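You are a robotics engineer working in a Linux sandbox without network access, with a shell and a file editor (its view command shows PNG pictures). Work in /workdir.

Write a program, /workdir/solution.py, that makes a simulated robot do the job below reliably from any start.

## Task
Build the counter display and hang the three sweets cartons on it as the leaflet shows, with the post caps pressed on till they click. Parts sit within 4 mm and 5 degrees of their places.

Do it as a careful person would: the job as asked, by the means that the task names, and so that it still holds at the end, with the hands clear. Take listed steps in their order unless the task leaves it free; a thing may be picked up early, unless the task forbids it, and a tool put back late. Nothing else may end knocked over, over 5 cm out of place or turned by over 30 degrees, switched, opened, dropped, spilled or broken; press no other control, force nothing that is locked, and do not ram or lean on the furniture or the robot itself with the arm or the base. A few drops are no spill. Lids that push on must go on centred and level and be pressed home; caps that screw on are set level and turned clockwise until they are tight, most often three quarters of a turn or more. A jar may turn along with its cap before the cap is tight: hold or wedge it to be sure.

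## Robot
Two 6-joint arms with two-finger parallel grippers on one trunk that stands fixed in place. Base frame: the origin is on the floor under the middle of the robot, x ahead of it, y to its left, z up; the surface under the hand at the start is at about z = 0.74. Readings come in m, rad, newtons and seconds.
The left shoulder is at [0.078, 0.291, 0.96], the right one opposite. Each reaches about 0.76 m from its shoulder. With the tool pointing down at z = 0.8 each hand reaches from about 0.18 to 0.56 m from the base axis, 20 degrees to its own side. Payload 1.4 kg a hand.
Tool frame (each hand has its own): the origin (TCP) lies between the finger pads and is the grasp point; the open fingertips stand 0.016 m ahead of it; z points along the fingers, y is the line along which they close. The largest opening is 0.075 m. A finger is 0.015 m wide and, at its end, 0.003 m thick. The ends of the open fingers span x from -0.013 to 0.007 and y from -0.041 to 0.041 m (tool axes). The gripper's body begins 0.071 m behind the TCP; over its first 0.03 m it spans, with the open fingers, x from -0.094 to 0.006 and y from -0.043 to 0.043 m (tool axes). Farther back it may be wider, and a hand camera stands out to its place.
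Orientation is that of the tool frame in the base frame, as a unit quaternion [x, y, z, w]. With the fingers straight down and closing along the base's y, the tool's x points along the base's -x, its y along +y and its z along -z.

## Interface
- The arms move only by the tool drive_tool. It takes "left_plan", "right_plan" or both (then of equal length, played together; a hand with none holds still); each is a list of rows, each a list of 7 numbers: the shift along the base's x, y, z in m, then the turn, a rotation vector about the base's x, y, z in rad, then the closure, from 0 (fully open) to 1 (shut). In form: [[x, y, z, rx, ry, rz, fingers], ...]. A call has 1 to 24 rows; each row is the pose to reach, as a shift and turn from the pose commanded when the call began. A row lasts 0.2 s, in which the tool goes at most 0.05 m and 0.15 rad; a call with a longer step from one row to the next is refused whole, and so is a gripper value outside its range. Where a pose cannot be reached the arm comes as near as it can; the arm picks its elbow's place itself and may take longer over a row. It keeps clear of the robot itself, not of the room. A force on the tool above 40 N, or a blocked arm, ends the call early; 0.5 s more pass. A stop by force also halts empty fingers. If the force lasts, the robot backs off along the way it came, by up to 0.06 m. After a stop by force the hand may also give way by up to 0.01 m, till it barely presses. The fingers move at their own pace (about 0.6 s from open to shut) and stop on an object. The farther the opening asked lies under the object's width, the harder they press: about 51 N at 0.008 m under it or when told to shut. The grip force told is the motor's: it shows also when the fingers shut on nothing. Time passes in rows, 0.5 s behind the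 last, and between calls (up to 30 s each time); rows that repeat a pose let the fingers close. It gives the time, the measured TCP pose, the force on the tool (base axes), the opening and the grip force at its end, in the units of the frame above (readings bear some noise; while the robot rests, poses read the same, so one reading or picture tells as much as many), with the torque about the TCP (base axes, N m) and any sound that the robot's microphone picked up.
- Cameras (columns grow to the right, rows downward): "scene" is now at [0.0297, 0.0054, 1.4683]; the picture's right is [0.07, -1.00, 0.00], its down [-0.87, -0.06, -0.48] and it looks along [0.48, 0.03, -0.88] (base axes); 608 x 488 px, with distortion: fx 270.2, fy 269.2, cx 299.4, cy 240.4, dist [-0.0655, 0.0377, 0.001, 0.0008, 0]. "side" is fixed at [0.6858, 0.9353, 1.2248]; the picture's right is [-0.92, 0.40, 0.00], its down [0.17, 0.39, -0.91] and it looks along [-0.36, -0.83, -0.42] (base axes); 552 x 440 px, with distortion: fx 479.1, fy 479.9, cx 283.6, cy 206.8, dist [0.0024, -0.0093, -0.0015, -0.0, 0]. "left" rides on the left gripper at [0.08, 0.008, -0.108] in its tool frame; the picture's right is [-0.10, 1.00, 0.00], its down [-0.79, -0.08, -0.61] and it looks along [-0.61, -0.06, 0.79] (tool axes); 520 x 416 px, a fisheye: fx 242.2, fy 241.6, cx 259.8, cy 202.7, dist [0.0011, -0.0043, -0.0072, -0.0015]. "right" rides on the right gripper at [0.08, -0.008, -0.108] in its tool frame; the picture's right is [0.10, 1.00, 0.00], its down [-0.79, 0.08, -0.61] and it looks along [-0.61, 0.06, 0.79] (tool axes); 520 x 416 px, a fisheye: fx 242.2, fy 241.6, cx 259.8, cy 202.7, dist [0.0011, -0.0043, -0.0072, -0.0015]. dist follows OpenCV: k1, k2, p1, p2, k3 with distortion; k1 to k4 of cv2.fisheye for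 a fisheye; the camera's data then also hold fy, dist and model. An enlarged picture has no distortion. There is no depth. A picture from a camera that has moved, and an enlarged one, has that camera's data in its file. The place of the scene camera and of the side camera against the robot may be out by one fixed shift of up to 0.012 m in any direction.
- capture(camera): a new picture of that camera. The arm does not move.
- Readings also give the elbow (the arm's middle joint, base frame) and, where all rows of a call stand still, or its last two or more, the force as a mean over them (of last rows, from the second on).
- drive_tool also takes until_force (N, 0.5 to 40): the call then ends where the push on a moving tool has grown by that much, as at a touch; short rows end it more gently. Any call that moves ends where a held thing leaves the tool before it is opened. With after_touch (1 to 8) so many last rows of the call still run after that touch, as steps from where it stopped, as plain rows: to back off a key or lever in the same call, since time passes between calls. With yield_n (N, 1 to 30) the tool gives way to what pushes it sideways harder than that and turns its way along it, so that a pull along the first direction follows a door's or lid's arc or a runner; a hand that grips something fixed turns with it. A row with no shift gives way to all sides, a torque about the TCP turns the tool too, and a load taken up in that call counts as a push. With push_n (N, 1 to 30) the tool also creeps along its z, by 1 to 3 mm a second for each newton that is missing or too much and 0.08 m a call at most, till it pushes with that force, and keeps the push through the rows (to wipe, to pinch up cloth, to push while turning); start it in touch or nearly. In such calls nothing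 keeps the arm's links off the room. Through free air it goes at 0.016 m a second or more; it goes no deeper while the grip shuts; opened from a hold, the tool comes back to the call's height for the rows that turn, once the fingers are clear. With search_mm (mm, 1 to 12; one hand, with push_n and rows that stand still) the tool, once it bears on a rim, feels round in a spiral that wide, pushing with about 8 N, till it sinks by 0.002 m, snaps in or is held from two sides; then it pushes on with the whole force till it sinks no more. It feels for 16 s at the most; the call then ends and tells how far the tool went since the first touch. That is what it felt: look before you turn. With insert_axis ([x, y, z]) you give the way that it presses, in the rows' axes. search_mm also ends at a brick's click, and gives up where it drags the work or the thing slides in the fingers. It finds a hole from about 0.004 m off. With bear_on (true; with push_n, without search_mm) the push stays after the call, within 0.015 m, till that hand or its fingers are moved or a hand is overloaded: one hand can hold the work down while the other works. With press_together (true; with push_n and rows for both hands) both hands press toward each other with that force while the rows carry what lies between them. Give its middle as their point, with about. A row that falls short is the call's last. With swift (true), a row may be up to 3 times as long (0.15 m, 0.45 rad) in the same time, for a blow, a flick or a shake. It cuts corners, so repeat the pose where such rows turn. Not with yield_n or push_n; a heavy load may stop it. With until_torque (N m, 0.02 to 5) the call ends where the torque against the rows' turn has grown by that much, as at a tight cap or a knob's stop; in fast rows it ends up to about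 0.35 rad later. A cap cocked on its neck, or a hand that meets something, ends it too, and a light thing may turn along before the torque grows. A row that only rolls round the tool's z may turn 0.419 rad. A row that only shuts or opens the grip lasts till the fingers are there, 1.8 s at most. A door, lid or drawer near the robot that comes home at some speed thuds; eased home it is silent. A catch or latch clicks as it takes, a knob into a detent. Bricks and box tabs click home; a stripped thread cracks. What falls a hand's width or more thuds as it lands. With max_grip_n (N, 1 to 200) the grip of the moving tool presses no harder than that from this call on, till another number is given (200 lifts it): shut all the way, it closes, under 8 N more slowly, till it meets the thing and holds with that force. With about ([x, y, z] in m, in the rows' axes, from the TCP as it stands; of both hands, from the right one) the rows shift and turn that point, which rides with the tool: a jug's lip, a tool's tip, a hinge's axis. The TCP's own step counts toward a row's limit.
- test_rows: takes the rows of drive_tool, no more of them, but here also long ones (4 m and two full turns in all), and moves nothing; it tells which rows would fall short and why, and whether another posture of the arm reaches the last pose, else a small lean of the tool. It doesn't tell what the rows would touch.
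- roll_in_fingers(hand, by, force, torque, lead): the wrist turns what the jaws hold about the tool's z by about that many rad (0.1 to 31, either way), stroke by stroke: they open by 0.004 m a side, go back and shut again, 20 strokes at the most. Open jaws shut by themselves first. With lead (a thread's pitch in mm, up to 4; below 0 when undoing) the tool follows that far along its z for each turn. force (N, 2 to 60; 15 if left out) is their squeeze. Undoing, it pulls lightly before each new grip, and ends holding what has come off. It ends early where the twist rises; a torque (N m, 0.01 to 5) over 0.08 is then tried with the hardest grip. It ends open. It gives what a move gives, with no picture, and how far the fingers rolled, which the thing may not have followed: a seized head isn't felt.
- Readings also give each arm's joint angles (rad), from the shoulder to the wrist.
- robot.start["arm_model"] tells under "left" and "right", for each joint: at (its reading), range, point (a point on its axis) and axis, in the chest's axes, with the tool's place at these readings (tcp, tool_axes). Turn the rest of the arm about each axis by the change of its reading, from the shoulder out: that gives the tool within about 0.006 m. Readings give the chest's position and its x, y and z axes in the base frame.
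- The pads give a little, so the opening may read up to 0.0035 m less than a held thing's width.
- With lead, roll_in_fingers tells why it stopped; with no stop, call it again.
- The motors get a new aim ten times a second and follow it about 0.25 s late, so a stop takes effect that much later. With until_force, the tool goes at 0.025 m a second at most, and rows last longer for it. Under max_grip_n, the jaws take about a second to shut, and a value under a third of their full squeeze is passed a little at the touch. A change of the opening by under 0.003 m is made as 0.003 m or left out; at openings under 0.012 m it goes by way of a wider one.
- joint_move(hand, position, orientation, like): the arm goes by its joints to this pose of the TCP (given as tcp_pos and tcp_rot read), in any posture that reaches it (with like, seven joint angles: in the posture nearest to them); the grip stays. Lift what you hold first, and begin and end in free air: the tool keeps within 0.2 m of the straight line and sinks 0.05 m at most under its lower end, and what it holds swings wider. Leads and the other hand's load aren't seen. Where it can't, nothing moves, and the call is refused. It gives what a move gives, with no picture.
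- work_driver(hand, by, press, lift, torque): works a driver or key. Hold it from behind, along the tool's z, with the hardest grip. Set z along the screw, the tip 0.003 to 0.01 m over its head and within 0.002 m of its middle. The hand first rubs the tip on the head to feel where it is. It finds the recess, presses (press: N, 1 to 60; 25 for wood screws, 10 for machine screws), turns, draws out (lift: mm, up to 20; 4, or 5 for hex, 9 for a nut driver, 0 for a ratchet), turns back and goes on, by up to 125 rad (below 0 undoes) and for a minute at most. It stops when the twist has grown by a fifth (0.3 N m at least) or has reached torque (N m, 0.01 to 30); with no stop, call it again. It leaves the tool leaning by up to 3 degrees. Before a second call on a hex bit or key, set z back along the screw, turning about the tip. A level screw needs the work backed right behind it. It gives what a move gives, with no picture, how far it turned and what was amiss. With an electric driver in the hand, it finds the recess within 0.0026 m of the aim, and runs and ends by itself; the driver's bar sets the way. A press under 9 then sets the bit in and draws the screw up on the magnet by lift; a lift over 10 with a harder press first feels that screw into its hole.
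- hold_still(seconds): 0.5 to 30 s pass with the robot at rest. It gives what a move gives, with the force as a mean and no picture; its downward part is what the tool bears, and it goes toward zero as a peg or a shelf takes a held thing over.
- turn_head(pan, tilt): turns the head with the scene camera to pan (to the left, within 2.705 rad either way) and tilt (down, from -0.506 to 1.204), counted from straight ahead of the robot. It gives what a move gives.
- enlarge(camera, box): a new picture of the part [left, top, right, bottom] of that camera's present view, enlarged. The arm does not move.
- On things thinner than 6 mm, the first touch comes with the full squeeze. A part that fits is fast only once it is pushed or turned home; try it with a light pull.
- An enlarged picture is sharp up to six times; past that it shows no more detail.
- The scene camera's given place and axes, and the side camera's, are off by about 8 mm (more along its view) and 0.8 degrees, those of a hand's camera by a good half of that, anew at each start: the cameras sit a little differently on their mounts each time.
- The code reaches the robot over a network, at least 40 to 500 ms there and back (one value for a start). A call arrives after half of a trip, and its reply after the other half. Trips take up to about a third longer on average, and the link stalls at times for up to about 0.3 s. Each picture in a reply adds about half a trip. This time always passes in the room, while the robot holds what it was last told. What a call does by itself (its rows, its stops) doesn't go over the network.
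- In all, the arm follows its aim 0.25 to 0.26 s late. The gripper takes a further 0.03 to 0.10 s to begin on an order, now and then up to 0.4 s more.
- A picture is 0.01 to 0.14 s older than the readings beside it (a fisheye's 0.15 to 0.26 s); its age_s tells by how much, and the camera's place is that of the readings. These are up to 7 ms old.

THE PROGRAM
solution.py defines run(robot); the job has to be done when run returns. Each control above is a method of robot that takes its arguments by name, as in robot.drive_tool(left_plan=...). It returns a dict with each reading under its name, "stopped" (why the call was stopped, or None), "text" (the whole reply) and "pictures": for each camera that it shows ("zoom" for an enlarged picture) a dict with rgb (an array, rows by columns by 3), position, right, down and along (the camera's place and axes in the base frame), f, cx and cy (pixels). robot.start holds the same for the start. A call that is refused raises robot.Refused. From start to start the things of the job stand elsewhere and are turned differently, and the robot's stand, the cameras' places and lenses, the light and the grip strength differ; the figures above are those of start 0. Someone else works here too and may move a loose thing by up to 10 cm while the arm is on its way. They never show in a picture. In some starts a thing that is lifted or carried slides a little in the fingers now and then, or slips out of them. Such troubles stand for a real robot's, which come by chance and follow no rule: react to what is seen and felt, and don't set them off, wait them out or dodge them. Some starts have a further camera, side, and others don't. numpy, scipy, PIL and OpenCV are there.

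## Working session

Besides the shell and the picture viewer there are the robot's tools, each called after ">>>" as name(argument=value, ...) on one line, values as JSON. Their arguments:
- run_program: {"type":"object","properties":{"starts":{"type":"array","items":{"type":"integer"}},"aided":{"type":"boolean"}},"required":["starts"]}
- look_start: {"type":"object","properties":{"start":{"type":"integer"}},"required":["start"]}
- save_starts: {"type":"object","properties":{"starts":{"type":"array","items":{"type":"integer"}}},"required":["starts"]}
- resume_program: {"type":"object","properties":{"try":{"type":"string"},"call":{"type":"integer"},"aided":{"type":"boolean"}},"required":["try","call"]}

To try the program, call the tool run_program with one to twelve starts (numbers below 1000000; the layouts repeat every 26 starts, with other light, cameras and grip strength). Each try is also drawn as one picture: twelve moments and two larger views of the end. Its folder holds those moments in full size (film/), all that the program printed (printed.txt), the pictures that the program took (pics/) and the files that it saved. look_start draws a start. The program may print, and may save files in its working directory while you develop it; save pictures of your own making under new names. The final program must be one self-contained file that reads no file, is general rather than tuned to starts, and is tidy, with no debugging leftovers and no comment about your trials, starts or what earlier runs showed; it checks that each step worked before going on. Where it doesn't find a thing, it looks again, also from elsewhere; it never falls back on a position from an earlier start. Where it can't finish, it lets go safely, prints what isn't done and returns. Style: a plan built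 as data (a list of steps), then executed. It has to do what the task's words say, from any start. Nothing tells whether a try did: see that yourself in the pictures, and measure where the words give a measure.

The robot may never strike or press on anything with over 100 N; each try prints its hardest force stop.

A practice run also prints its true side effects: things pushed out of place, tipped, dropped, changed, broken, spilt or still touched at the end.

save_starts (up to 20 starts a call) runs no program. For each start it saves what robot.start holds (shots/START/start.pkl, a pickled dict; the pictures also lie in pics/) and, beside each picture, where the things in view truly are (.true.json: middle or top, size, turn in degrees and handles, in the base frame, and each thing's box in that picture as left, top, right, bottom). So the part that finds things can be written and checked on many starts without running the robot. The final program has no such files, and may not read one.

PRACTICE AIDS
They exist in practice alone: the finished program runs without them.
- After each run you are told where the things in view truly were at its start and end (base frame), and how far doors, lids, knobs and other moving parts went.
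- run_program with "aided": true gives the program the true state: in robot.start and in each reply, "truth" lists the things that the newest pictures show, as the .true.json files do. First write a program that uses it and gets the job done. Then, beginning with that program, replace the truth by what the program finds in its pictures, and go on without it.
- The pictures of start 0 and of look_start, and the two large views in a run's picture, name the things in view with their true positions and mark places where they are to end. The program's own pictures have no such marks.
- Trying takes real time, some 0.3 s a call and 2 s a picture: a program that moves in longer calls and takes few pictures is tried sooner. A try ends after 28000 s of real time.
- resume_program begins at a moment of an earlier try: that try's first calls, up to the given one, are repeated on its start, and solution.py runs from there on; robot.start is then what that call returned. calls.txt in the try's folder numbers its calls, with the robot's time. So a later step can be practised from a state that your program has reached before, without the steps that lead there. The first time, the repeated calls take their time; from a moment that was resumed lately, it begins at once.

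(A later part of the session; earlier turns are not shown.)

```bash
cd /workdir; sed -n 1,330p src/g_job.py
```

```text
from f_robot import *  # DEV


# ---------------------------------------------------------------- keeping track of the parts

# Left-hand tool poses in the base frame (mm, then lean, heading and roll in degrees); the right hand's are mirrored.
LOOKOUTS = [(300, 250, 1000, 0, 0, 0), (350, 200, 970, 20, -50, 20), (330, 120, 980, 10, 40, -50), (380, 280, 960, 5, -20, -70)]
FOUND = 0.15


def ball(middle, radius):
    return middle + radius * np.vstack([np.zeros(3), np.eye(3), -np.eye(3)])


def nearest_same(part, T, like):
    """Pose T, turned so that the part looks the same and comes nearest to the pose like."""
    return max((T @ same for same in SAME[part.kind]), key=lambda S: np.trace(S[:3, :3].T @ like[:3, :3]))


def doubt(part, frame, spread):
    """Covariance of a part's pose about its middle, from the spread of its shifts and turns in a frame of its own."""
    middle = inv(frame) @ pose(part.shape.centre)
    J = untwist(inv(middle) @ twist(1e-5 * np.eye(6)) @ middle).T / 1e-5 * spread
    return J @ J.T


def in_fingers(hand):
    return doubt(hand.part, hand.grasp.tool, sigmas(0.8, 0.6) if hand.shown else sigmas((4, 1, 4), (1.2, 5, 1.2)))


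def in_place(part):
    """How a part may sit in its fixture or in the display."""
    shift, angle = {"foot": (0.7, 0.15), "post": (0.7, 0.7), "hook": (1.5, 1.5), "cap": (1.5, 2), "carton": (4, 4)}.get(part.kind, (1.5, 1))
    return doubt(part, np.eye(4), sigmas(shift, angle))


class Eyes:
    """Finds the parts and measures where they are."""

    def __init__(self, rig):
        self.rig, self.world, self.hands = rig, rig.world, rig.hands
        self.earlier = {}       # for each loose part, the views of it since it last moved

    def lookout(self, hand, k):
        x, y, z, lean, heading, roll = LOOKOUTS[k]
        side = hand.arm.side
        T = inv(self.world.kit) @ at(x, side * y, z, rot(Z, side * heading * DEG) @ rot(Y, -lean * DEG) @ rot(Z, side * roll * DEG) @ DOWN)
        if hand.arm.gap(hand.arm.solve(T)[None], OPEN, self.world.planes(hand.index))[0] < 0.02:
            return []
        hand.travel_to(T)
        return self.rig.look(hand)[1]

    def survey(self):
        """Finds the head's place and the loose things, and learns each arm's errors."""
        tiles = self.rig.tiles()
        self.rig.fit_head(tiles, sigmas(3, 0.5))
        views = self.rig.head_views(tiles)
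        self.locate_lost(views)
        for hand in self.hands:
            views += [view for k in range(len(LOOKOUTS)) for view in self.lookout(hand, k)]
            hand.park()
        for part in self.world.loose():
            self.recognise(part, views)
        self.locate_lost(views)

    def lost(self):
        return [p for p in self.world.parts if p.pose is None]

    def locate_lost(self, views):
        """Looks for each lost part in the seats of its kind, and lying anywhere."""
        for part in self.lost():
            bodies = self.world.standing()
            seats = self.world.free_seats(part)
            options = [(*confirm(part, self.world.as_built(seat).pose, views, bodies), seat) for seat in seats]
            options = [option for option in options if option[0] > FOUND]
            if not any(score > 2 * FOUND for score, _, _ in options):
                options.append((*search(part, views, bodies), None))
            score, T, seat = max(options, key=lambda option: option[0])
            if score > FOUND:
                part.lay(T, seat)
                self.earlier[part] = best_views(views, part.middle, lambda view: 1)
                self.tell_way_round(part, views)
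            TRACE.found(self, part)  # DEV

    def recognise(self, part, views):
        """Finds a loose part anew near where it was; if it is not there, it counts as lost."""
        bodies, earlier = self.world.standing([part]), self.earlier.pop(part, [])
        score, T = identify(part, part.middle, views, bodies)
        if score > FOUND and earlier and norm(apply(T, part.shape.centre) - part.middle) < 7 * MM:
            both, S = identify(part, part.middle, views + earlier, bodies)
            T, earlier = (S, earlier) if both > 0.75 * score else (T, [])
        else:
            earlier = []
        if score > FOUND:
            kept = T[:3, 2] @ part.pose[:3, 2]
            T = T @ TURNED_OVER if part.belief * kept < -0.3 else T
            part.lay(nearest_same(part, T, part.pose))
            part.belief *= kept**2
            self.earlier[part] = best_views(views + earlier, part.middle, lambda view: 1)
            self.tell_way_round(part, views)
        else:
            part.missed += (part.middle,)
            part.lose()
        TRACE.found(self, part, score, views)  # DEV

    def tell_way_round(self, part, views):
        """Turns a loose or held cap's pose over if its mouth shows on the other side. Tells whether it did."""
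        if part.kind != "cap" or part.seat and part.seat.mates:
            return False
        mouth, crown = (hollowness(T, views, self.world.standing([part])) for T in (part.pose, part.pose @ TURNED_OVER))
        belief = part.belief + mouth - crown
        part.belief = min(abs(belief), 1.3)
        TRACE.say("way round", "%.2f %.2f %.2f" % (mouth, crown, belief), "FLIP" * int(belief < 0))  # DEV
        if belief < 0:
            part.pose = part.pose @ TURNED_OVER
        return belief < 0

    def gone(self, part, view):
        """Whether a view shows bare ground where a loose part should be."""
        if not colour_tells(part, part.middle):
            return False
        projection, vote = view.patch(part, part.middle, self.world.standing([part]))
        return vote[outlines(part.shape, projection @ part.pose[None], vote.shape)[0] > 0].mean() < -0.4

    def glance(self):
        """Looks whether the loose things are still where they were, and finds those that are not."""
        view, = self.rig.head_views([self.rig.capture("scene")])
        moved = [part for part in self.world.loose() if self.gone(part, view)]
        for part in moved:
            TRACE.say("gone", part.name)  # DEV
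            part.lose()
        if moved:
            self.find_lost()

    def find_lost(self):
        """Searches from the head, then from the free hands."""
        for hand in self.hands:
            hand.park()
        views = self.rig.head_views(self.rig.tiles())
        for part in self.world.loose():
            if any(self.gone(part, view) for view in views):
                self.recognise(part, views)
        self.locate_lost(views)
        for hand in self.hands if not any(hand.part for hand in self.hands) else ():
            for k in range(len(LOOKOUTS)):
                if self.lost():
                    views += self.lookout(hand, k)
                    self.locate_lost(views)
            hand.park()

    def measure(self, hand, part, point):
        """Looks closely at a part that the hand is about to take at point, or has just left."""
        if part.seat.name == "table":
            self.recognise(part, self.rig.look(hand, spots=[ball(part.middle, min(part.shape.radius * 1.4, 0.1))], unsure=[part])[1])
        elif all(self.rig.look(hand, {part: wide * in_place(part)}, [ball(point, 0.04)])[0][part] < SURE for wide in (1, 16)):
            part.lose()
        if part.pose is None:
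            raise Trouble(f"the {part.name} is not where it was")

    def check_hold(self, hand, seat=None):
        """Measures how the part sits in the fingers, and where the parts stand that make the seat."""
        part, mates = hand.part, self.world.mates(seat) if seat else []
        mine, spots = apply(part.pose, part.shape.points), []
        for mate in mates:
            theirs = apply(mate.pose, mate.shape.points)
            apart = norm(mine[:, None] - theirs, axis=2)
            close = apart < apart.min() + 0.022
            spots.append(np.vstack([mine[close.any(1)], theirs[close.any(0)]]))
        for wide, enough in ((1, SURE if hand.shown else 0.42), (1 if hand.shown else 10, 0.36), (1, SURE), (1, SURE)):
            doubts = {part: wide * in_fingers(hand), **{mate: in_place(mate) for mate in mates}}
            before = [mate.pose for mate in mates]
            quality, views = self.rig.look(hand, doubts, spots or [mine[::7]])
            for mate, T in zip(mates, before):
                mate.pose = mate.pose if self.world.sits_well(mate) else T
            poor = quality[part] < enough
            slid = (part.kind in TELLING_SIDE or poor and wide > 1) and self.seek_in_hand(hand, views, far=poor or not hand.shown)
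            if not (poor or slid):
                return views
            hand.shown = False
        if poor:
            raise Trouble(f"the {part.name} is not to be made out in the {hand.name} hand")
        return views

    def seek_in_hand(self, hand, views, far):
        """Tries whether the part fits clearly better slid or swung in the fingers, or turned flat to the pads."""
        part, grasp, tool = hand.part, hand.grasp.tool, hand.tool
        closing = grasp[:3, 1]
        flat = Rotation.align_vectors([np.sign(closing) * (np.abs(closing) == np.abs(closing).max())], [closing])[0].as_matrix()
        holds = [grasp, pose(grasp[:3, 3], flat @ grasp[:3, :3])][:1 + (hand.grasp.skew > 4 * DEG)]
        moves = [at(x, 0, z + 8) @ turn(Y, a) @ at(z=-8) for a in (0, -15, 15, -30, 30, -50, 50, -75, 75)[:9 if far else 3]
                 for x, z in ((0, 0), (10, 0), (-10, 0), (0, 10))[:4 if far and abs(a) < 20 else 1]]
        bodies = self.world.standing([part])
        present = fit_part(part, part.pose, views, bodies, sigmas(0.4, 0.4))[1]
        fits = [fit_part(part, tool @ move @ inv(hold), views, bodies, sigmas(4, 5)) for hold in holds for move in moves]
        T, match = max(fits, key=lambda fit: fit[1])
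        better = match > max(0.4, present + 0.07) and not same_pose(part, T, part.pose, 1.5 * MM, 3 * DEG)
        TRACE.say("seek in hand" if better else "holds", "%.2f %.2f" % (present, match), (step_between(part.pose, T) / sigmas(1, 1)).round())  # DEV
        if better:
            part.pose, hand.grasp = T, replace(hand.grasp, tool=inv(T) @ tool)
        return better

    def present(self, hand):
        """Shows a held hook or cap to the head, as the hand's own camera sees it from one side only. Tells whether it moved."""
        part = hand.part
        if hand.shown or part.kind not in TELLING_SIDE:
            return False
        self.hands[1 - hand.index].park()
        hand.travel(self.world.showing(part, hand.grasp, hand.joints, self.rig.head[:3, 3]))
        TRACE.say("present", part.name)  # DEV
        if self.tell_way_round(part, self.check_hold(hand)):
            hand.grasp = replace(hand.grasp, tool=TURNED_OVER @ hand.grasp.tool)
            self.check_hold(hand)
        hand.shown = True
        return True

    def astride(self, hand, seat):
        """Whether the held hook's lip is behind the board. If it cannot be seen, it is taken to be."""
        hand.shown = False
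        with contextlib.suppress(Trouble):
            self.check_hold(hand, seat)
        x, _, z = apply(inv(self.world.as_built(seat).pose) @ hand.part.pose, np.array([5.2, 0, -17]) * MM)
        TRACE.say("astride", (1000 * np.array([x, z])).round(1))  # DEV
        return x > 0 and z < -4 * MM


# ---------------------------------------------------------------- handling the parts

# Shifts (mm) with which one try after another aims at a seat.
NUDGES = [(0, 0), (0, 0), (0, 1), (0, -1), (1, 0), (-1, 0), (1.4, 1.4), (-1.4, -1.4)]


class Handler:
    """Picks parts up, passes them from hand to hand and puts them into seats."""

    def __init__(self, rig, eyes):
        self.rig, self.eyes, self.world, self.hands = rig, eyes, rig.world, rig.hands

    def holder(self, part):
        return next((hand for hand in self.hands if hand.part is part), None)

    @contextlib.contextmanager
    def trying(self, place, grasp):
        """Notes a grasp at a place if it ends in trouble, so that the next try differs."""
        try:
            yield
        except Trouble:
            self.world.failures.append((grasp.hand, place @ grasp.tool))
            raise

    def close_in(self, hand, part, grasp, back):
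        """From the stand-off to the grasp; shuts the fingers."""
        T = part.pose @ grasp.tool
        hand.aim = hand.read
        self.eyes.earlier.pop(part, None)
        stopped = hand.slide(T @ pose(0.8 * back), T, until_force=12)
        if not stopped and hand.off(T) < 8 * MM:
            hand.settle(T, 1.3 * MM)
        if hand.off(T) < 5 * MM and hand.take(part, grasp):
            return
        hand.slide(T @ pose(back))
        raise Trouble(f"the {hand.name} hand did not get hold of the {part.name}")

    def pick(self, hand, part, grasp):
        """Takes a part out of its seat, unless a close look shows that it lies otherwise than the grasp needs."""
        self.hands[1 - hand.index].park()
        back = self.world.reach(part, replace(part.seat, pose=part.pose), grasp[None])[1][0]
        expected = part.pose
        hand.travel_to(part.pose @ grasp.tool @ pose(back), opening(grasp.width))
        self.eyes.measure(hand, part, apply(part.pose, grasp.tool[:3, 3]))
        seat = replace(part.seat, pose=part.pose)
        if same_pose(part, expected, part.pose, 2 * MM, 2.5 * DEG) or (
                same_pose(part, expected, part.pose, 8 * MM, 12 * DEG) and np.isfinite(self.world.reach(part, seat, grasp[None])[0][0])):
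            self.close_in(hand, part, grasp, back)
            hand.slide(*[T @ grasp.tool for T in seat.poses()[1:]])
            self.eyes.present(hand) or self.eyes.check_hold(hand)

    def hand_over(self, giver, leg):
        part, taker = giver.part, self.hands[1 - giver.index]
        taker.park()
        giver.travel_to(leg.seat.pose @ giver.grasp.tool)
        self.eyes.check_hold(giver)
        back = self.world.meeting(part, leg.seat.pose, leg.taker, leg.grasp)[1]
        away = self.world.meeting(part, leg.seat.pose, leg.grasp, leg.taker)[1]
        taker.travel_to(part.pose @ leg.taker.tool @ pose(back), opening(leg.taker.width))
        spots = [ball(apply(part.pose, leg.taker.tool[:3, 3]), 0.05)]
        if self.rig.look(taker, {part: doubt(part, pose(part.shape.centre), sigmas(3, 2.5))}, spots)[0][part] < SURE:
            raise Trouble(f"the {taker.name} hand does not see the {part.name}")
        self.close_in(taker, part, leg.taker, back)
        giver.let_go()
        giver.slide(giver.tool @ pose(away))
        giver.park()
        self.eyes.present(taker) or self.eyes.check_hold(taker)

    def line_up(self, hand, seat, nudge):
        """Brings the held part to the start of its way into a seat. Gives the tool's poses along that way."""
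        for _ in range(4):
            if self.eyes.present(hand):
                hand.travel_to(self.world.as_built(seat).poses()[-1] @ hand.grasp.tool)
            if seat.name != "table":
                self.eyes.check_hold(hand, seat)
            way = [at(*nudge) @ T @ hand.grasp.tool for T in self.world.as_built(seat).poses()[::-1]]
            if hand.arm.slack(hand.arm.solve(np.array(way))).min() < -0.015:
                raise Trouble(f"the {hand.part.name} has turned too far in the fingers")
            corners = apply(inv(hand.grasp.tool), hand.part.shape.corners)
            heights = corners @ way[0][2, :3]
            near = hand.off(way[0], corners) < 7 * MM
            hand.settle(way[0], (1.2 if seat.mouth else 3) * MM, corners[heights < heights.min() + 0.02])
            if near and (hand.shown or hand.part.kind not in TELLING_SIDE):
                break
        return way

    @staticmethod
    def rub(hand, T, radius, lift):
        """Moves the part round in a circle, lift mm higher than tool pose T has it, and ends at T."""
        middle = pose(apply(T @ inv(hand.grasp.tool), hand.part.shape.centre))
        hand.slide(*[middle @ at(radius * np.cos(a), radius * np.sin(a), lift) @ turn(Z, 0.4 * radius * np.cos(3 * a)) @ inv(middle) @ T
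                     for a in np.arange(9) * np.pi / 4], T)

    def pass_rim(self, hand, seat, way):
        """Lowers the part a little past the seat's rim. While it catches there, it is rubbed round in wider circles."""
        depth = min(12, seat.mouth + 1)
        T = at(z=seat.mouth - depth - seat.way[0][2]) @ way[-2]
        hand.slide(*way[1:-1], T, step=0.008)
        for radius in (2.5, 4.5, None):
            sunk = depth - hand.above(T) / MM
            TRACE.say("probe", round(sunk, 1))  # DEV
            if sunk > min(6, seat.mouth / 2.5):
                return True
            if radius:
                self.rub(hand, T, radius, max(depth - 6, 0))
```

```bash
cd /workdir; sed -n 330,660p src/g_job.py
```

```text
                self.rub(hand, T, radius, max(depth - 6, 0))
        return False

    def enter(self, hand, seat, way):
        """Takes the part along the way into the seat. Tells whether it went in."""
        if seat.mouth:
            if not self.pass_rim(hand, seat, way):
                return False
        elif len(way) > 2:
            if hand.slide(*way[1:-1], until_force=6) or hand.off(way[-2]) > 6 * MM:
                return False
            hand.settle(way[-2], 1.3 * MM)
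        if seat.way == HOOK_WAY:
            self.find_notch(hand, way[-1])
            return self.eyes.astride(hand, seat)
        end = self.stop_short(hand, way[-1]) if seat.name.startswith("grooves") else way[-1]
        stopped = hand.slide(end, until_force=10)
        for force in (2, 5):
            if not stopped and hand.above(end) > 2.5 * MM:
                hand.press(end, force)
        TRACE.say("entered", round(hand.above(end) / MM, 1), "short", round((end - way[-1])[2, 3] / MM))  # DEV
        return hand.above(end) < (0.015 if seat.name == "table" else 5 * MM)

    def stop_short(self, hand, T):
        """Tool pose T, raised if the hand, as it now holds the panel, would come down on a post."""
        poses = pose(np.arange(0, 13, 2)[:, None] * MM * Z) @ T
        clear = hand.arm.gap(hand.arm.solve(poses), opening(hand.grasp.width), self.world.planes(hand.index, [hand.part]))
        return poses[np.minimum(clear, MM).argmax()]

    @staticmethod
    def find_notch(hand, T):
        """Lowers a hook whose lip is behind the board. While it lands on a tooth, it is lifted and tried to the side."""
        hand.slide(T, step=0.005)
        for aside in (0, 1.3, -1.3, 2.4, -2.4):
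            TRACE.say("entered", round(hand.above(T) / MM, 1), (1000 * step_between(T, hand.tool)).round(1))  # DEV
            if hand.above(T) < 4 * MM:
                break
            hand.slide(at(0, aside, 11) @ T)
            hand.settle(at(0, aside, 11) @ T, 0.8 * MM, inv(hand.grasp.tool)[None, :3, 3])
            hand.slide(at(y=aside) @ T, step=0.005)

    def press_home(self, part):
        """Presses a cap down on its middle with the shut fingertips, harder and harder, till it clicks."""
        presses = fingertip_presses((0, 0, part.shape.corners[:, 2].max() / MM))
        cost, backs = self.world.reach(part, replace(part.seat, pose=part.pose, way=up(5)), presses)
        best = (cost + presses.cost).argmin()
        if not np.isfinite(cost[best]):
            raise Trouble(f"there is no way to press the {part.name}")
        hand, press, clicks = self.hands[presses.hand[best]], presses[best], self.rig.clicks
        TRACE.say("press", hand.name, press.tool[:3, 2].round(2), press.tool[:3, 0].round(2), cost[best].round(2))  # DEV
        with self.trying(part.pose, press):
            self.hands[1 - hand.index].park()
            hand.travel_to(part.pose @ press.tool @ pose(backs[best]), 0)
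            self.eyes.measure(hand, part, part.middle)
            T = self.world.as_built(part.seat).pose @ press.tool
            hand.slide(at(z=10) @ T)
            hand.settle(at(z=10) @ T, MM)
            hand.slide(T, step=0.005)
            for force in (7, 13, 17, 21, 25, 30):
                hand.press(T, force)
                TRACE.say("cap", force, (1000 * step_between(T, hand.tool)).round(1), hand.reading("force"))  # DEV
                part.clicked = self.rig.clicks > clicks
                if part.clicked or norm((hand.tool - T)[:2, 3]) > 7 * MM:
                    break
            hand.press(T, 0)
            hand.slide(at(z=10) @ T, T @ pose(backs[best]))
            self.eyes.measure(hand, part, part.middle)
            if not part.clicked:
                raise Trouble(f"the {part.name} did not click")

    def put(self, hand, leg):
        """Brings the held part into a seat, lets go, backs off and looks at it."""
        part, seat, clicks = hand.part, leg.seat, self.rig.clicks
        back = self.world.reach(part, seat, leg.grasp[None])[1][0]
        self.hands[1 - hand.index].park()
        hand.travel_to(self.world.as_built(seat).poses()[-1] @ hand.grasp.tool)
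        for nudge in NUDGES:
            way = self.line_up(hand, seat, nudge)
            if self.enter(hand, seat, way):
                break
            hand.slide(*way[-2::-1])
            hand.shown = False
        else:
            raise Trouble(f"the {part.name} does not go into place")
        hand.let_go()
        seat, part.clicked = SEATS.get(seat.name, seat), self.rig.clicks > clicks
        part.lay(nearest_same(part, self.world.as_built(seat).pose, seat.pose), seat)
        point = hand.tool[:3, 3]
        hand.slide(hand.tool @ pose(back), step=0.008)
        self.eyes.measure(hand, part, point)

    def route(self, part, goal, without=()):
        hand = self.holder(part)
        return self.world.route(part, hand.grasp[None] if hand else self.world.pickups(part, without), goal, without)

    def bring(self, part, goal, leg=None):
        """Takes a part to the goal seat, by way of other seats or the other hand where one grasp will not do."""
        for _ in range(12):
            if hand := self.holder(part):
                self.eyes.present(hand)
            if not leg or hand and not (hand.index == leg.grasp.hand
                                        and same_pose(part, inv(hand.grasp.tool), inv(leg.grasp.tool), 2 * MM, 3 * DEG)):
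                planned, leg = leg, self.route(part, goal)
                if planned and planned.final and leg and not leg.final:
                    self.world.failures.append((planned.grasp.hand, planned.seat.pose @ planned.grasp.tool))
            TRACE.leg(self, part, leg)  # DEV
            if leg is None:
                raise Trouble(f"no way to bring the {part.name} there")
            if not hand:
                with self.trying(part.pose, leg.grasp):
                    self.pick(self.hands[leg.grasp.hand], part, leg.grasp)
                leg = leg if self.holder(part) else None
            elif leg.taker is not None:
                with self.trying(leg.seat.pose, leg.taker):
                    self.hand_over(hand, leg)
            else:
                with self.trying(leg.seat.pose, leg.grasp):
                    self.put(hand, leg)
                if leg.final:
                    return
                leg = None
        raise Trouble(f"the {part.name} does not get any nearer")

    def get_rid(self, hand):
        """Puts down whatever the hand holds, wherever it can."""
        if not hand.part:
            return
        leg = self.world.riddance(hand.part, hand.grasp)
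        if leg is None:
            raise Trouble(f"there is nowhere to put the {hand.part.name} down")
        with self.trying(leg.seat.pose, leg.grasp):
            self.put(hand, leg)


# ---------------------------------------------------------------- the job

@dataclass(frozen=True)
class Step:
    words: str
    kind: str
    goal: str
    colour: str = None
    action: str = "place"

    def takes(self, part):
        return part.kind == self.kind and self.colour in (None, part.colour)


PLAN = [
    Step("the left post into the foot", "post", "socket 0"),
    Step("the right post into the foot", "post", "socket 1"),
    Step("the plain pegboard into the grooves", "plain", "grooves plain"),
    Step("the notched pegboard into the grooves", "notched", "grooves notched"),
    Step("the left hook into its notch", "hook", "notch 0"),
    Step("the middle hook into its notch", "hook", "notch 1"),
    Step("the right hook into its notch", "hook", "notch 2"),
    Step("the sign into the grooves", "sign", "grooves sign"),
    Step("the left cap onto its post", "cap", "top 0"),
    Step("the left cap pressed till it clicks", "cap", "top 0", action="press"),
    Step("the right cap onto its post", "cap", "top 1"),
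    Step("the right cap pressed till it clicks", "cap", "top 1", action="press"),
    Step("the red carton onto the left hook", "carton", "peg 0", "red"),
    Step("the yellow carton onto the middle hook", "carton", "peg 1", "yellow"),
    Step("the pink carton onto the right hook", "carton", "peg 2", "pink"),
]
MOST_SETBACKS = 8


class Job:
    def __init__(self, robot, plan):
        self.plan, self.finished, self.checks = plan, set(), collections.Counter()
        self.rig = Rig(robot)
        self.world, self.hands = self.rig.world, self.rig.hands
        self.eyes = Eyes(self.rig)
        self.handler = Handler(self.rig, self.eyes)
        self.world.parts += [Part(f"{step.colour} carton", "carton", None, None, step.colour) for step in plan if step.colour]
        self.world.parts += [Part("cap", "cap", None, None, "black") for step in plan if step.action == "press"]

    def is_done(self, step):
        part = self.world.in_seat(step.goal)
        return part and (part.clicked if step.action == "press" else step in self.finished)

    def undone(self):
        return [step for step in self.plan if not self.is_done(step)]

    def goal_of(self, part):
        steps = [step for step in self.plan if step.takes(part)]
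        return SEATS[min(steps, key=lambda step: norm(SEATS[step.goal].pose[:3, 3] - part.middle)).goal]

    def put_aside(self, part, helps=lambda: True):
        """Moves a loose part to a better place, one at which helps() holds."""
        T, seat = part.pose, part.seat
        for leg in self.world.asides(part, self.goal_of(part)):
            part.lay(leg.seat.pose)
            good = helps()
            part.lay(T, seat)
            if good:
                self.handler.bring(part, leg.seat, leg)
                return True
        return False

    def clear_behind(self):
        """Moves the loose things that the display would shut in, each when it is easiest to get at."""
        for part in self.world.loose():
            if part.kind in SET_DOWN and part.middle[0] > -0.06 and (later := self.world.built().hardship(part)) > 2.8:
                now, soon = self.world.hardship(part), self.world.built(["post"]).hardship(part)
                TRACE.say("behind", part.name, "%.1f %.1f %.1f" % (now, soon, later))  # DEV
                if now < later - 0.7 and (now < soon + 0.3 or all(self.world.in_seat(f"socket {i}") for i in (0, 1))):
                    self.put_aside(part)

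    def clear_way(self, part, goal):
        """Moves a loose thing that stands in the way of a part."""
        others = [p for p in self.world.loose() if p is not part and p.kind in SET_DOWN]
        others.sort(key=lambda p: min(norm(p.middle - part.middle), norm(p.middle - goal.pose[:3, 3])))
        for count in (1, 2, 3):
            for group in itertools.combinations(others[:5 - count // 2], count):
                if self.handler.route(part, goal, group):
                    for blocker in group:
                        TRACE.say("blocker", blocker.name)  # DEV
                        if self.put_aside(blocker, lambda: self.handler.route(part, goal, [p for p in group if p is not blocker])):
                            return
        raise Trouble(f"there is no way to get at the {part.name}")

    def candidates(self, step):
        """The parts that could be used for a step, the handiest first."""
        used = [self.world.in_seat(other.goal) for other in self.finished if other is not step]
        spare = [p for p in self.world.parts if step.takes(p) and p not in used]
        if all(p.pose is None for p in spare):
            self.eyes.find_lost()
        spare = [p for p in spare if p.pose is not None]
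        if not spare:
            raise Trouble(f"no {step.kind} is to be found")
        return sorted(spare, key=lambda p: (p is not self.world.in_seat(step.goal), self.handler.holder(p) is None, -p.middle[1]))

    def place(self, step):
        """Works on bringing a part to its seat. The step is finished only once the part has been seen to sit well."""
        goal, part = SEATS[step.goal], self.world.in_seat(step.goal)
        self.finished.discard(step)
        if part and step.takes(part):
            self.checks[step] += 1
            TRACE.say("sits", part.name, (step_between(self.world.as_built(part.seat).pose @ pose(part.shape.centre), nearest_same(part, part.pose, part.seat.pose) @ pose(part.shape.centre)) / sigmas(1, 1)).round(1))  # DEV
            if self.world.sits_well(part) or self.checks[step] > 3:
                return self.finished.add(step)
        for hand in self.hands:
            if hand.part and not step.takes(hand.part):
                self.handler.get_rid(hand)
        self.eyes.glance()
        if step.kind in ("post", "plain") and not any(hand.part for hand in self.hands):
            self.clear_behind()
        parts = self.candidates(step)
        if self.world.in_seat(step.goal) is not part:
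            return
        for part in parts:
            if leg := self.handler.route(part, goal):
                return self.handler.bring(part, goal, leg)
            if hand := self.handler.holder(part):
                return self.handler.get_rid(hand)
        self.clear_way(parts[0], goal)

    def press(self, step):
        """Presses a cap home. After two tries without a click it is first set on anew."""
        part = self.world.in_seat(step.goal)
        self.checks[step] += 1
        if self.checks[step] % 3 == 0:
            self.handler.bring(part, SEATS[step.goal])
        else:
            self.handler.press_home(part)

    def inspect(self):
        """Looks the finished display over from the head. The parts that rest on all the others tell for them."""
        for hand in self.hands:
            hand.park()
        views = self.rig.head_views([self.rig.enlarge("scene", self.rig.head_picture, apply(inv(self.rig.head), ball(at(z=140)[:3, 3], 0.15)))])
        for part in [p for p in self.world.parts if p.kind in ("sign", "cap", "carton")]:
            score = confirm(part, part.pose, views, self.world.standing([part]))[0]
            TRACE.found(self, part)  # DEV
            if score < FOUND:
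                part.lose()
                raise Trouble(f"the {part.name} is no longer in its place")

    def recover(self):
        """Gets the free hands clear, and finds what has been lost."""
        for hand in self.hands:
            hand.withdraw()
        if self.eyes.lost():
            self.eyes.find_lost()

    def execute(self):
        """Does the first step that is still to do, again and again, and gives up after too many setbacks on one."""
        setbacks = collections.Counter()
        chores = [self.eyes.survey]
        while max(setbacks.values(), default=0) < MOST_SETBACKS:
            step = next(iter(self.undone()), None)
            try:
                if chores:
                    chores.pop()()
                elif step:
                    setbacks[step] or TRACE.save(self, str(self.plan.index(step)))  # DEV
                    setbacks[step] += 0.5
                    getattr(self, step.action)(step)
                else:
                    return self.inspect()
            except Exception as trouble:
                print(f"Setback: {trouble}.")
                TRACE.say("TROUBLE", trouble, "" if isinstance(trouble, Trouble) else "BUG " + __import__("traceback").format_exc())  # DEV
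                setbacks[step] += 0.5
                self.world.seed += 1
                chores.append(self.recover)

    def leave(self):
        """Puts down what is held and takes the hands away."""
        for hand in self.hands:
            for action in [self.handler.get_rid] * 3 + [Hand.withdraw] * 2:
                with contextlib.suppress(Trouble):
                    action(hand)


def run(robot):
    try:
        job = Job(robot, PLAN)
    except Trouble as trouble:
        return print(f"Nothing is done: {trouble}.")
    job.execute()
    job.leave()
    for step in job.undone():
        print(f"Not done: {step.words}.")
```

```bash
cd /workdir; cat src/e_finding.py
```

```text
from d_vision import *  # DEV


# ---------------------------------------------------------------- finding loose things

# How much a pixel has a colour, from its log ratios red/green and blue/green and its log brightness, all against the mat's.
COLOURS = {
    "red": lambda r, b, light: ramp(r, 0.65, 0.85) * ramp(b, -0.75, -0.55),
    "pink": lambda r, b, light: ramp(r, 0.22, 0.34) * ramp(r, 1.1, 0.85) * ramp(b, -0.08, 0.02),
    "yellow": lambda r, b, light: ramp(-b, 0.45, 0.6) * ramp(-b / r.clip(0.1), 2.05, 2.45),
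    "blue": lambda r, b, light: ramp(b - r, 0.12, 0.22) * ramp(light, -1.1, -0.9),
    "black": lambda r, b, light: np.max([ramp(light, -0.3, -0.7) * ramp(np.abs(r), 0.25, 0.15) * ramp(b, -0.3, -0.15),
                                         ramp(light, -1, -1.3) * ramp(r, 0.65, 0.5),
                                         0.5 * ramp(b, 0.015, 0.035) * ramp(np.abs(r - 0.04), 0.06, 0.04)], axis=0),
    "white": lambda r, b, light: ramp(light, 0.05, 0.2) * ramp(np.hypot(r, b), 0.2, 0.1),
}
VIVID = ("red", "yellow", "pink")
DULL = [SHAPES[kind] for kind in ("foot", "post", "plain", "notched")]


def on_foot(P, margin=0.0):
    return (np.abs(P[..., :2]) < FOOT.corners[:, :2].max(0) + margin).all(-1)


def colour_tells(part, P):
    """Whether a part at P stands out by its colour. Bare metal mirrors what is round it, and the foot is black."""
    return part.colour in COLOURS and not (part.colour == "black" and on_foot(P, -0.01))


def find_foot(pic):
    """The kit's rough pose, from the one dark rectangle of the foot's size that has lighter mat all round."""
    x, y = np.meshgrid(np.arange(150, 850, 5), np.arange(-550, 550, 5), indexing="ij")
    uv = pic.project(apply(inv(pic.told), np.stack([x, y, np.full_like(x, MAT_Z + 5)], -1) * MM)).astype(np.float32)
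    light = np.log(cv2.remap(pic.smooth, uv, None, cv2.INTER_LINEAR, borderMode=cv2.BORDER_REPLICATE)[..., 1])
    found = []
    for yaw in range(-20, 21, 4):
        u, v = rot(Z, -yaw * DEG)[:2, :2] @ np.mgrid[-150:151:5, -210:211:5].reshape(2, -1)
        beyond = np.maximum(np.abs(u) - 65, np.abs(v) - 150).reshape(61, 85)
        inner, outer = (-20 < beyond) & (beyond < 0), (0 < beyond) & (beyond < 20)
        contrast = cv2.filter2D(light, -1, outer / outer.sum() - inner / inner.sum())
        found.append((contrast.max(), x.flat[contrast.argmax()], y.flat[contrast.argmax()], yaw))
    _, x, y, yaw = max(found)
    return at(x, y, MAT_Z) @ turn(Z, yaw)


def sharp_slopes(picture):
    """How the colours change across and down a picture, without the soft slopes of shadows."""
    fine = picture - cv2.GaussianBlur(picture, (0, 0), 3)
    return [cv2.Sobel(fine, -1, *order) / 4 for order in ((1, 0), (0, 1))]


class View:
    """A picture with its camera's true pose, the arms' bodies at that time, and its colours against the mat's."""

    def __init__(self, pic, camera, arms, mat):
        self.pic, self.camera, self.eye, self.arms = pic, camera, camera[:3, 3], arms
        level = np.log(cv2.GaussianBlur(pic.rgb.astype(np.float32), (0, 0), 0.9) * 100 / mat + 3) - np.log(103)
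        self.colours = level[..., 0] - level[..., 1], level[..., 2] - level[..., 1], level[..., 1]

    def mask(self, colour):
        return COLOURS[colour](*self.colours).astype(np.float32)

    def sample(self, image, P):
        u, v = self.pic.project(apply(inv(self.camera), P)).round().clip(0, self.pic.size - 1).astype(int).T
        return image[v, u]

    def clear(self, P, bodies):
        """Which points are in the picture with nothing before them."""
        return self.pic.shows(apply(inv(self.camera), P)) & ~hidden(P, self.eye, planes_of(bodies + self.arms))

    def ground(self, uv, z):
        rays = self.pic.rays(uv) @ self.camera[:3, :3].T
        return self.eye + rays * (z - self.eye[2]) / np.minimum(rays[:, 2:], -0.05)

    def floor(self, uv, foot=True):
        """Where the rays of pixels come just above the mat, or above the foot if that counts as floor."""
        high = self.ground(uv, 0.014)
        return np.where(foot & on_foot(high, -3 * MM)[:, None], high, self.ground(uv, 0.003))

    def covered(self, P, bodies, margin=1.5 * MM):
        return hidden(P, self.eye, planes_of(bodies), -margin) | hidden(P, self.eye, planes_of(self.arms), -8 * MM)

    def plain(self, uv, bodies):
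        """Which pixels look at floor on or by the mat where no known body, nor the mat's border, makes edges."""
        P, low, high = self.floor(uv), *np.array([MAT_X, MAT_Y]).T * MM
        beyond = np.maximum(low - P[:, :2], P[:, :2] - high).max(1)
        plain = (beyond < 0.06) & (np.abs(beyond + 4 * MM) > 12 * MM) & self.pic.shows(apply(inv(self.camera), P))
        plain[plain] = ~self.covered(P[plain], bodies, 3 * MM)
        return plain

    def grain(self, P):
        """The width of two pixels at these points."""
        return 2 * norm(P - self.eye, axis=1) / self.pic.focal[0]

    def colour_spots(self, part, bodies):
        """The patches of the part's colour that no known body explains: how well their size fits, and their middles."""
        mask = self.mask(part.colour)[::2, ::2] > 0.6
        if not mask.any():
            return []
        P = self.floor(np.argwhere(mask)[:, ::-1] * 2, part.colour != "black")
        rim = 5 * MM if part.colour == "black" else 0       # leaves out the strips of shadow
        low, high = np.array([TABLE_X, TABLE_Y]).T * MM
        keep = ((P[:, :2] > low) & (P[:, :2] < high)).all(1) & self.pic.shows(apply(inv(self.camera), P))
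        keep &= cv2.distanceTransform(mask.astype(np.uint8), cv2.DIST_L2, 3)[mask] * self.grain(P) > rim
        keep[keep] = ~self.covered(P[keep], bodies)
        mask[mask] = keep
        _, _, stats, middles = cv2.connectedComponentsWithStats(cv2.morphologyEx(mask.astype(np.uint8), cv2.MORPH_OPEN, np.ones((2, 2))))
        if len(middles) < 2:
            return []
        size = np.sort(np.ptp(part.shape.corners, axis=0))
        P = self.ground(2 * middles[1:], size[0] / 2)
        share = stats[1:, 4] * self.grain(P) ** 2 / np.prod(size[1:] - 1.5 * rim)
        return [(min(s, 1 / s), p) for s, p in zip(share, P) if 0.12 < s < 5]

    def edge_spots(self, part, bodies):
        """The clusters of crossing edges that no known body explains: how well their amount fits, and their middles."""
        across, down = (slope.mean(2) for slope in sharp_slopes(self.pic.smooth))
        edges = cv2.Canny(np.int16(100 * across), np.int16(100 * down), 20, 40, L2gradient=True) > 0
        if edges.any():
            edges[edges] = self.plain(np.argwhere(edges)[:, ::-1], bodies)
        if not edges.any():
            return []
        P, heading, found = self.floor(np.argwhere(edges)[:, ::-1]), np.exp(2j * np.arctan2(down, across)[edges]), []
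        near = (norm(P[::8, None] - P, axis=2) < 0.9 * part.shape.radius) * self.grain(P).clip(0, 3 * MM) / 2
        share = (near.sum(1) - np.abs(near @ heading)) / part.shape.radius / 3
        for k in np.argsort(-share)[:(share > 0.15).sum()]:
            middle = np.average(P, 0, near[k])
            if not colour_tells(part, middle) and all(norm(middle - other) > part.shape.radius for _, other in found):
                found.append((np.tanh(share[k]), middle))
        return found

    def aimed(self, middle, radius, n):
        """A small straight view of a place: the projection into it, its points at that distance, and their pixels."""
        along = unit(middle - self.eye)
        right = unit(np.cross(self.camera[:3, 1], along))
        frame, distance = pose(self.eye, np.array([right, np.cross(along, right), along]).T), norm(middle - self.eye)
        focal = n / 2 * distance / radius
        v, u = (np.mgrid[:n, :n].reshape(2, -1) - (n - 1) / 2) / focal
        P = apply(frame, np.c_[u, v, np.ones(n * n)] * distance)
        uv = self.pic.project(apply(inv(self.camera), P)).astype(np.float32).reshape(n, n, 2)
        return np.array([[focal, 0, (n - 1) / 2], [0, focal, (n - 1) / 2], [0, 0, 1]]) @ inv(frame)[:3], P, uv

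    def patch(self, part, middle, bodies, n=56):
        """The projection into a small view of a place, and how each pixel's colour speaks for the part being there."""
        projection, P, uv = self.aimed(middle, 1.7 * part.shape.radius, n)
        vote = 2 * cv2.remap(self.mask(part.colour), uv, None, cv2.INTER_LINEAR).ravel() - 1
        floor = self.floor(uv, part.colour != "black")
        front = np.where(P[:, 2:] > floor[:, 2:], P, floor)
        alike = [body for body in bodies if part.colour not in VIVID or body[0] not in DULL]
        valid = self.pic.shows(apply(inv(self.camera), P)) & ~self.covered(front, bodies) & ~((vote > -0.4) & self.covered(floor, alike))
        return projection, (vote * valid).reshape(n, n)


def mat_colour(pic, camera, bodies):
    P = np.stack(np.meshgrid(np.linspace(*MAT_X, 14)[1:-1], np.linspace(*MAT_Y, 30)[1:-1], 1), -1).reshape(-1, 3) * MM
    P = P[pic.shows(apply(inv(camera), P)) & ~hidden(P, camera[:3, 3], planes_of(bodies))]
    u, v = pic.project(apply(inv(camera), P)).round().astype(int).T
    return np.median(pic.rgb[v, u], axis=0) if len(P) >= 15 else None


@functools.cache
def stable_turns(shape):
    """The turns that lay a shape on each face that it can rest on."""
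    hull, turns, done = ConvexHull(shape.corners), [], []
    middle = shape.points.mean(0)
    for plane in hull.equations:
        foot = middle - (plane @ np.append(middle, 1)) * plane[:3]
        if (hull.equations @ np.append(foot, 1)).max() < 1e-6 and all(plane[:3] @ d < 0.999 for d in done):
            done.append(plane[:3])
            turns.append(Rotation.align_vectors([-Z], [plane[:3]])[0].as_matrix())
    return np.array(turns)


def outlines(shape, M, size):
    """Masks of the shape as each of the projections M draws it."""
    masks = np.zeros((len(M), *size), np.uint8)
    for hull in shape.hulls:
        corners = np.swapaxes(M[..., :3] @ hull.T + M[..., 3:], 1, 2)
        for mask, uv in zip(masks, np.ascontiguousarray(16 * corners[..., :2] / corners[..., 2:], np.int32)):
            cv2.fillConvexPoly(mask, cv2.convexHull(uv), 1, cv2.LINE_8, 4)
    return masks


def unrest(shape, xy, R, level):
    """How much higher, as a share of its size, a shape lies when turned by R than when level: it would fall back."""
    return apply(dropped(shape, xy, R) - dropped(shape, xy, level), shape.centre)[:, 2].clip(0) / shape.radius


class ColourMap:
    """The patches of a part's colour round a spot, in several views."""

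    def __init__(self, shape, middle, patches):
        self.shape, self.middle, self.patches = shape, middle, patches

    def votes(self, T):
        """For each pose, how much of the colour its outline takes in, less what it covers wrongly."""
        total = sum((outlines(self.shape, projection @ T, vote.shape) * vote).sum((1, 2)) for projection, vote in self.patches)
        return total / (1 + sum(vote.clip(0).sum() for _, vote in self.patches))

    def vote(self, T):
        return self.votes(T[None])[0]

    def poses(self):
        """The resting poses whose outlines fit best, a few for each face, with their votes."""
        shape, rng, found = self.shape, np.random.default_rng(4), []
        for face in stable_turns(shape):
            x = np.r_[self.middle[:2], 0, 0, 0] + rng.normal(size=(120, 5)) * [0.3 * shape.radius, 0.3 * shape.radius, 10, 0, 0]
            for k, spread in enumerate((1, 0.7, 0.45, 0.3, 0.2, 0)):
                level = rot(Z, x[:, 2]) @ face
                R = Rotation.from_rotvec(x[:, 3:] @ np.eye(2, 3)).as_matrix() @ level
                T = dropped(shape, x[:, :2], R)
                votes = self.votes(T) - 0.12 * norm(x[:, 3:], axis=1) - unrest(shape, x[:, :2], R, level)
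                order = np.argsort(-votes)
                if k == 2 and found and votes.max() < max(v for v, _ in found) - 0.25:
                    break
                best = order[np.unique((x[order, 2] % (2 * np.pi) // (np.pi / 4)).astype(int), return_index=True)[1]]
                best = best[np.argsort(-votes[best])][:(8, 6, 4, 4, 4, 4)[k]]
                result = list(zip(votes[best], T[best]))
                noise = rng.normal(size=(60, 5)) * [0.15 * shape.radius, 0.15 * shape.radius, 0.3, 0.3, 0.3] * spread
                noise[::2, 3:] = 0
                x = np.vstack([x[best], np.resize(x[best], (60, 5)) + noise])
            found += result
        return sorted(found, key=lambda f: -f[0])


class EdgeMap:
    """The unexplained edges round a spot in one view, for twelve headings."""
    SIZE, SHIFT = 160, 28

    def __init__(self, shape, middle, view, bodies):
        self.shape, self.middle, self.view, self.planes = shape, middle, view, planes_of(bodies)
        self.projection, _, uv = view.aimed(middle, 2.4 * shape.radius, self.SIZE)
        across, down = sharp_slopes(cv2.remap(view.pic.smooth, uv, None, cv2.INTER_LINEAR, borderMode=cv2.BORDER_REPLICATE))
        steps = [norm(down * np.cos(a) - across * np.sin(a), axis=2) for a in np.arange(12) * np.pi / 12]
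        steps = [(step - 1.5 * steps[k - 6] - 0.08).clip(0) for k, step in enumerate(steps)]
        support = np.array([cv2.blur(cv2.dilate(step / (step + 0.25), np.ones((3, 3))), (3, 3)) for step in steps])
        support = np.where(view.plain(uv.reshape(-1, 2), bodies).reshape(uv.shape[:2]), support, support.clip(0, 0.25))
        self.shifted = sliding_window_view(np.pad(support, [(0, 0)] + [(self.SHIFT,) * 2] * 2), (2 * self.SHIFT + 1,) * 2, (1, 2))

    def pixels(self, T, points):
        seen = apply(self.projection @ T, points)
        return seen[..., :2] / seen[..., 2:]

    def votes(self, T):
        """How much of the shape's edges is borne out at pose T, and at each shift from there. Edges all one way count less."""
        _, centres, halves = edge_pieces(self.view.pic, self.view.camera, [self.shape], T[None])
        uv = self.pixels(T, centres)
        along = (self.pixels(T, centres + halves) - uv) @ [1, 1j]
        support = self.shifted[((np.angle(along) * 12 / np.pi).round().astype(int) % 12, *uv.round().clip(0, self.SIZE - 1).astype(int).T[::-1])]
        total, *bias = np.tensordot(np.abs(along) * [np.ones(len(uv)), np.cos(2 * np.angle(along)), np.sin(2 * np.angle(along))], support, 1)
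        return (total - 0.4 * np.hypot(*bias)) / (0.85 * np.abs(along).sum() + 20)

    def vote(self, T):
        return self.votes(T)[self.SHIFT, self.SHIFT]

    def poses(self):
        """The resting poses whose edges fit best, with their votes."""
        shape, eye, found = self.shape, self.view.eye, []
        R = (rot(Z, np.arange(0, 360, 8) * DEG)[:, None] @ stable_turns(shape)).reshape(-1, 3, 3)
        for T in dropped(shape, np.tile(self.middle[:2], (len(R), 1)), R):
            votes = self.votes(T)
            if votes.max() > 0.2:
                uv = self.pixels(T, shape.centre) + np.unravel_index(votes.argmax(), votes.shape)[::-1] - self.SHIFT
                ray = np.linalg.solve(self.projection[:, :3], [*uv, 1])
                for _ in range(2):
                    T = dropped(shape, (eye + ray * (apply(T, shape.centre) - eye)[2] / ray[2])[None, :2], T[:3, :3])[0]
                found += [(votes.max(), T)] * int(gap(shape, T[None], self.planes)[0] > -4 * MM)
        return sorted(found, key=lambda f: -f[0])


def fit_part(part, T, views, bodies, spread):
    """Fits the part's edges, starting from pose T, with this spread in the kit's axes. Gives the pose and its match."""
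    bodies = bodies + views[-1].arms
    shapes, poses = [part.shape] + [shape.bare() for shape, _ in bodies], [place for _, place in bodies]
    centre = pose(apply(T, part.shape.centre))

    def place(x):
        return [v.camera for v in views], np.array([centre @ twist(x) @ inv(centre) @ T] + poses)

    fit = fit_edges([v.pic for v in views], shapes, place, np.diag(spread**2), slack=0.0005)
    return place(fit.x)[1][0], fit.quality(0)


def levelled(shape, R):
    """The turn nearest to R in which the shape rests on a face."""
    downs = -stable_turns(shape)[:, 2] @ R.T
    return Rotation.align_vectors([-Z], [downs[downs[:, 2].argmin()]])[0].as_matrix() @ R


def best_views(views, middle, merit):
    """Up to three views of a spot from different places, those with most merit and detail."""
    views = [v for v in views if v.pic.shows(apply(inv(v.camera), middle[None]))[0]]
    views.sort(key=lambda v: -merit(v) * np.sqrt(v.pic.focal[0] / norm(v.eye - middle)))
    return [v for k, v in enumerate(views) if all(norm(v.eye - other.eye) > 0.03 for other in views[:k])][:3]


def confirm(part, T, views, bodies):
    """How well the pictures agree with the part being at about pose T (nan if they don't show it), and its pose there."""
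    P = apply(T, part.shape.points)
    shown = {v: v.clear(P, bodies) for v in views}
    views = best_views([v for v in views if shown[v].mean() > 0.25], P.mean(0), lambda v: shown[v].sum())
    if not views:
        return np.nan, T
    T, match = fit_part(part, T, views, bodies, sigmas(2.5, 2))
    tint = 1
    if part.colour in VIVID:
        tint = np.concatenate([v.sample(v.mask(part.colour), apply(T, part.shape.points[shown[v]])) for v in views]).mean()
    DEBUG.append((1, match, tint, 0, T, views))  # DEV
    return (match - 0.15) * ramp(tint, 0, 0.4), T


def hollowness(T, views, bodies):
    """How strongly the views show a cap's mouth where pose T has it: inside, it is dark, and much darker than its rim."""
    x, y = np.mgrid[-11.7:12:0.78, -13.7:14:0.783].reshape(2, -1)
    outer, inner = np.maximum(np.abs(x), np.abs(y) - 2), np.minimum(np.abs(x), np.abs(y) - 2)
    P, found = apply(T, np.c_[x, y, 0 * x] * MM), []
    for view in best_views(views, T[:3, 3], lambda view: view.clear(P, bodies).mean() ** 4):
        facing, clear = -T[:3, 2] @ unit(view.eye - T[:3, 3]), view.clear(P, bodies)
        if facing > 0.25 and clear.mean() > 0.8 and view.grain(P)[0] < 1.4 * MM:
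            light = view.sample(view.colours[2], P)
            rim, dark = np.percentile(light[clear & (outer > 10.6) & (inner < 9.5)], 30), np.percentile(light[clear & (outer < 9.5)], 15)
            found.append(np.clip(rim - 2 * dark - 2.7, -0.5 if facing > 0.9 else -1, 1))
    return sum(found)


def identify(part, middle, views, bodies):
    """How well the pictures agree with the part lying at a spot, and its pose there."""
    shape, by_colour, starts = part.shape, colour_tells(part, middle), []
    patch = functools.cache(lambda view: view.patch(part, middle, bodies))
    cloud = middle + np.mgrid[-2:3, -2:3, 0:2].reshape(3, -1).T * shape.radius / 3
    views = best_views(views, middle, lambda view: patch(view)[1].clip(0).sum() if by_colour else view.clear(cloud, bodies).sum() ** 2)
    if not views:
        return 0, None
    clues = ColourMap(shape, middle, [patch(view) for view in views]) if by_colour else EdgeMap(shape, middle, views[0], bodies)
    poses = clues.poses()
    for vote, T in poses:
        if vote > max(0.2, poses[0][0] - 0.3) and len(starts) < 10 and not any(same_pose(part, T, other, 0.006, 0.4) for other in starts):
            starts.append(T)

    def judge(T, loose):
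        T, match = fit_part(part, T, views, bodies, sigmas(2, 6) if loose else sigmas((3, 3, 0.5), (0.7, 0.7, 6)))
        vote = clues.vote(T)
        level = levelled(shape, T[:3, :3])
        wobble = unrest(shape, apply(T, shape.centre)[None, :2], T[:3, :3], level)[0]
        tilted = norm(level[2] - T[2, :3]) * shape.radius > 2.5 * MM
        same_face = part.pose is not None and max((T @ same)[2, :3] @ part.pose[2, :3] for same in SAME[part.kind]) > 0.8
        odds = ((0.9 if tilted else 0.75) if loose else 1) * (1.25 if same_face else 1) * max(1 - 2 * wobble, 0.5)
        DEBUG.append((odds * match * np.sqrt(max(vote, 0)), match, vote, (wobble, 0.9 if loose else 1), T, views))  # DEV
        return odds * match**2 * np.sqrt(max(vote, 0)), match * vote, T

    starts += [] if part.pose is None else [part.pose]
    flat = [judge(dropped(shape, apply(T, shape.centre)[None, :2], levelled(shape, T[:3, :3]))[0], False) for T in starts]
    tilted = sorted((judge(T, True) for T in starts), key=lambda f: -f[0])
    return max([(0, 0, None), *flat, *tilted, *(judge(T, True) for *_, T in tilted[:2])], key=lambda f: f[0])[1:]


DEBUG = []  # DEV


def search(part, views, bodies):
    """How well the pictures agree with the likeliest pose of a part that may lie anywhere, and that pose."""
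    spots = [s for v in views for s in v.colour_spots(part, bodies)] if part.colour in COLOURS else []
    spots += [s for v in views for s in v.edge_spots(part, bodies)] if part.colour in ("metal", "black") else []
    spots.sort(key=lambda s: -s[0])
    spots = [p for k, (_, p) in enumerate(spots) if all(norm(p - q) > 0.6 * part.shape.radius for _, q in spots[:k])]
    best = (0, None)
    for middle in spots[:8]:
        score, T = identify(part, middle, views, bodies)
        best = max(best, (score * 0.7 ** sum(norm(middle - spot) < part.shape.radius for spot in part.missed), T), key=lambda f: f[0])
        if best[0] > 0.3:
            break
    return best
```

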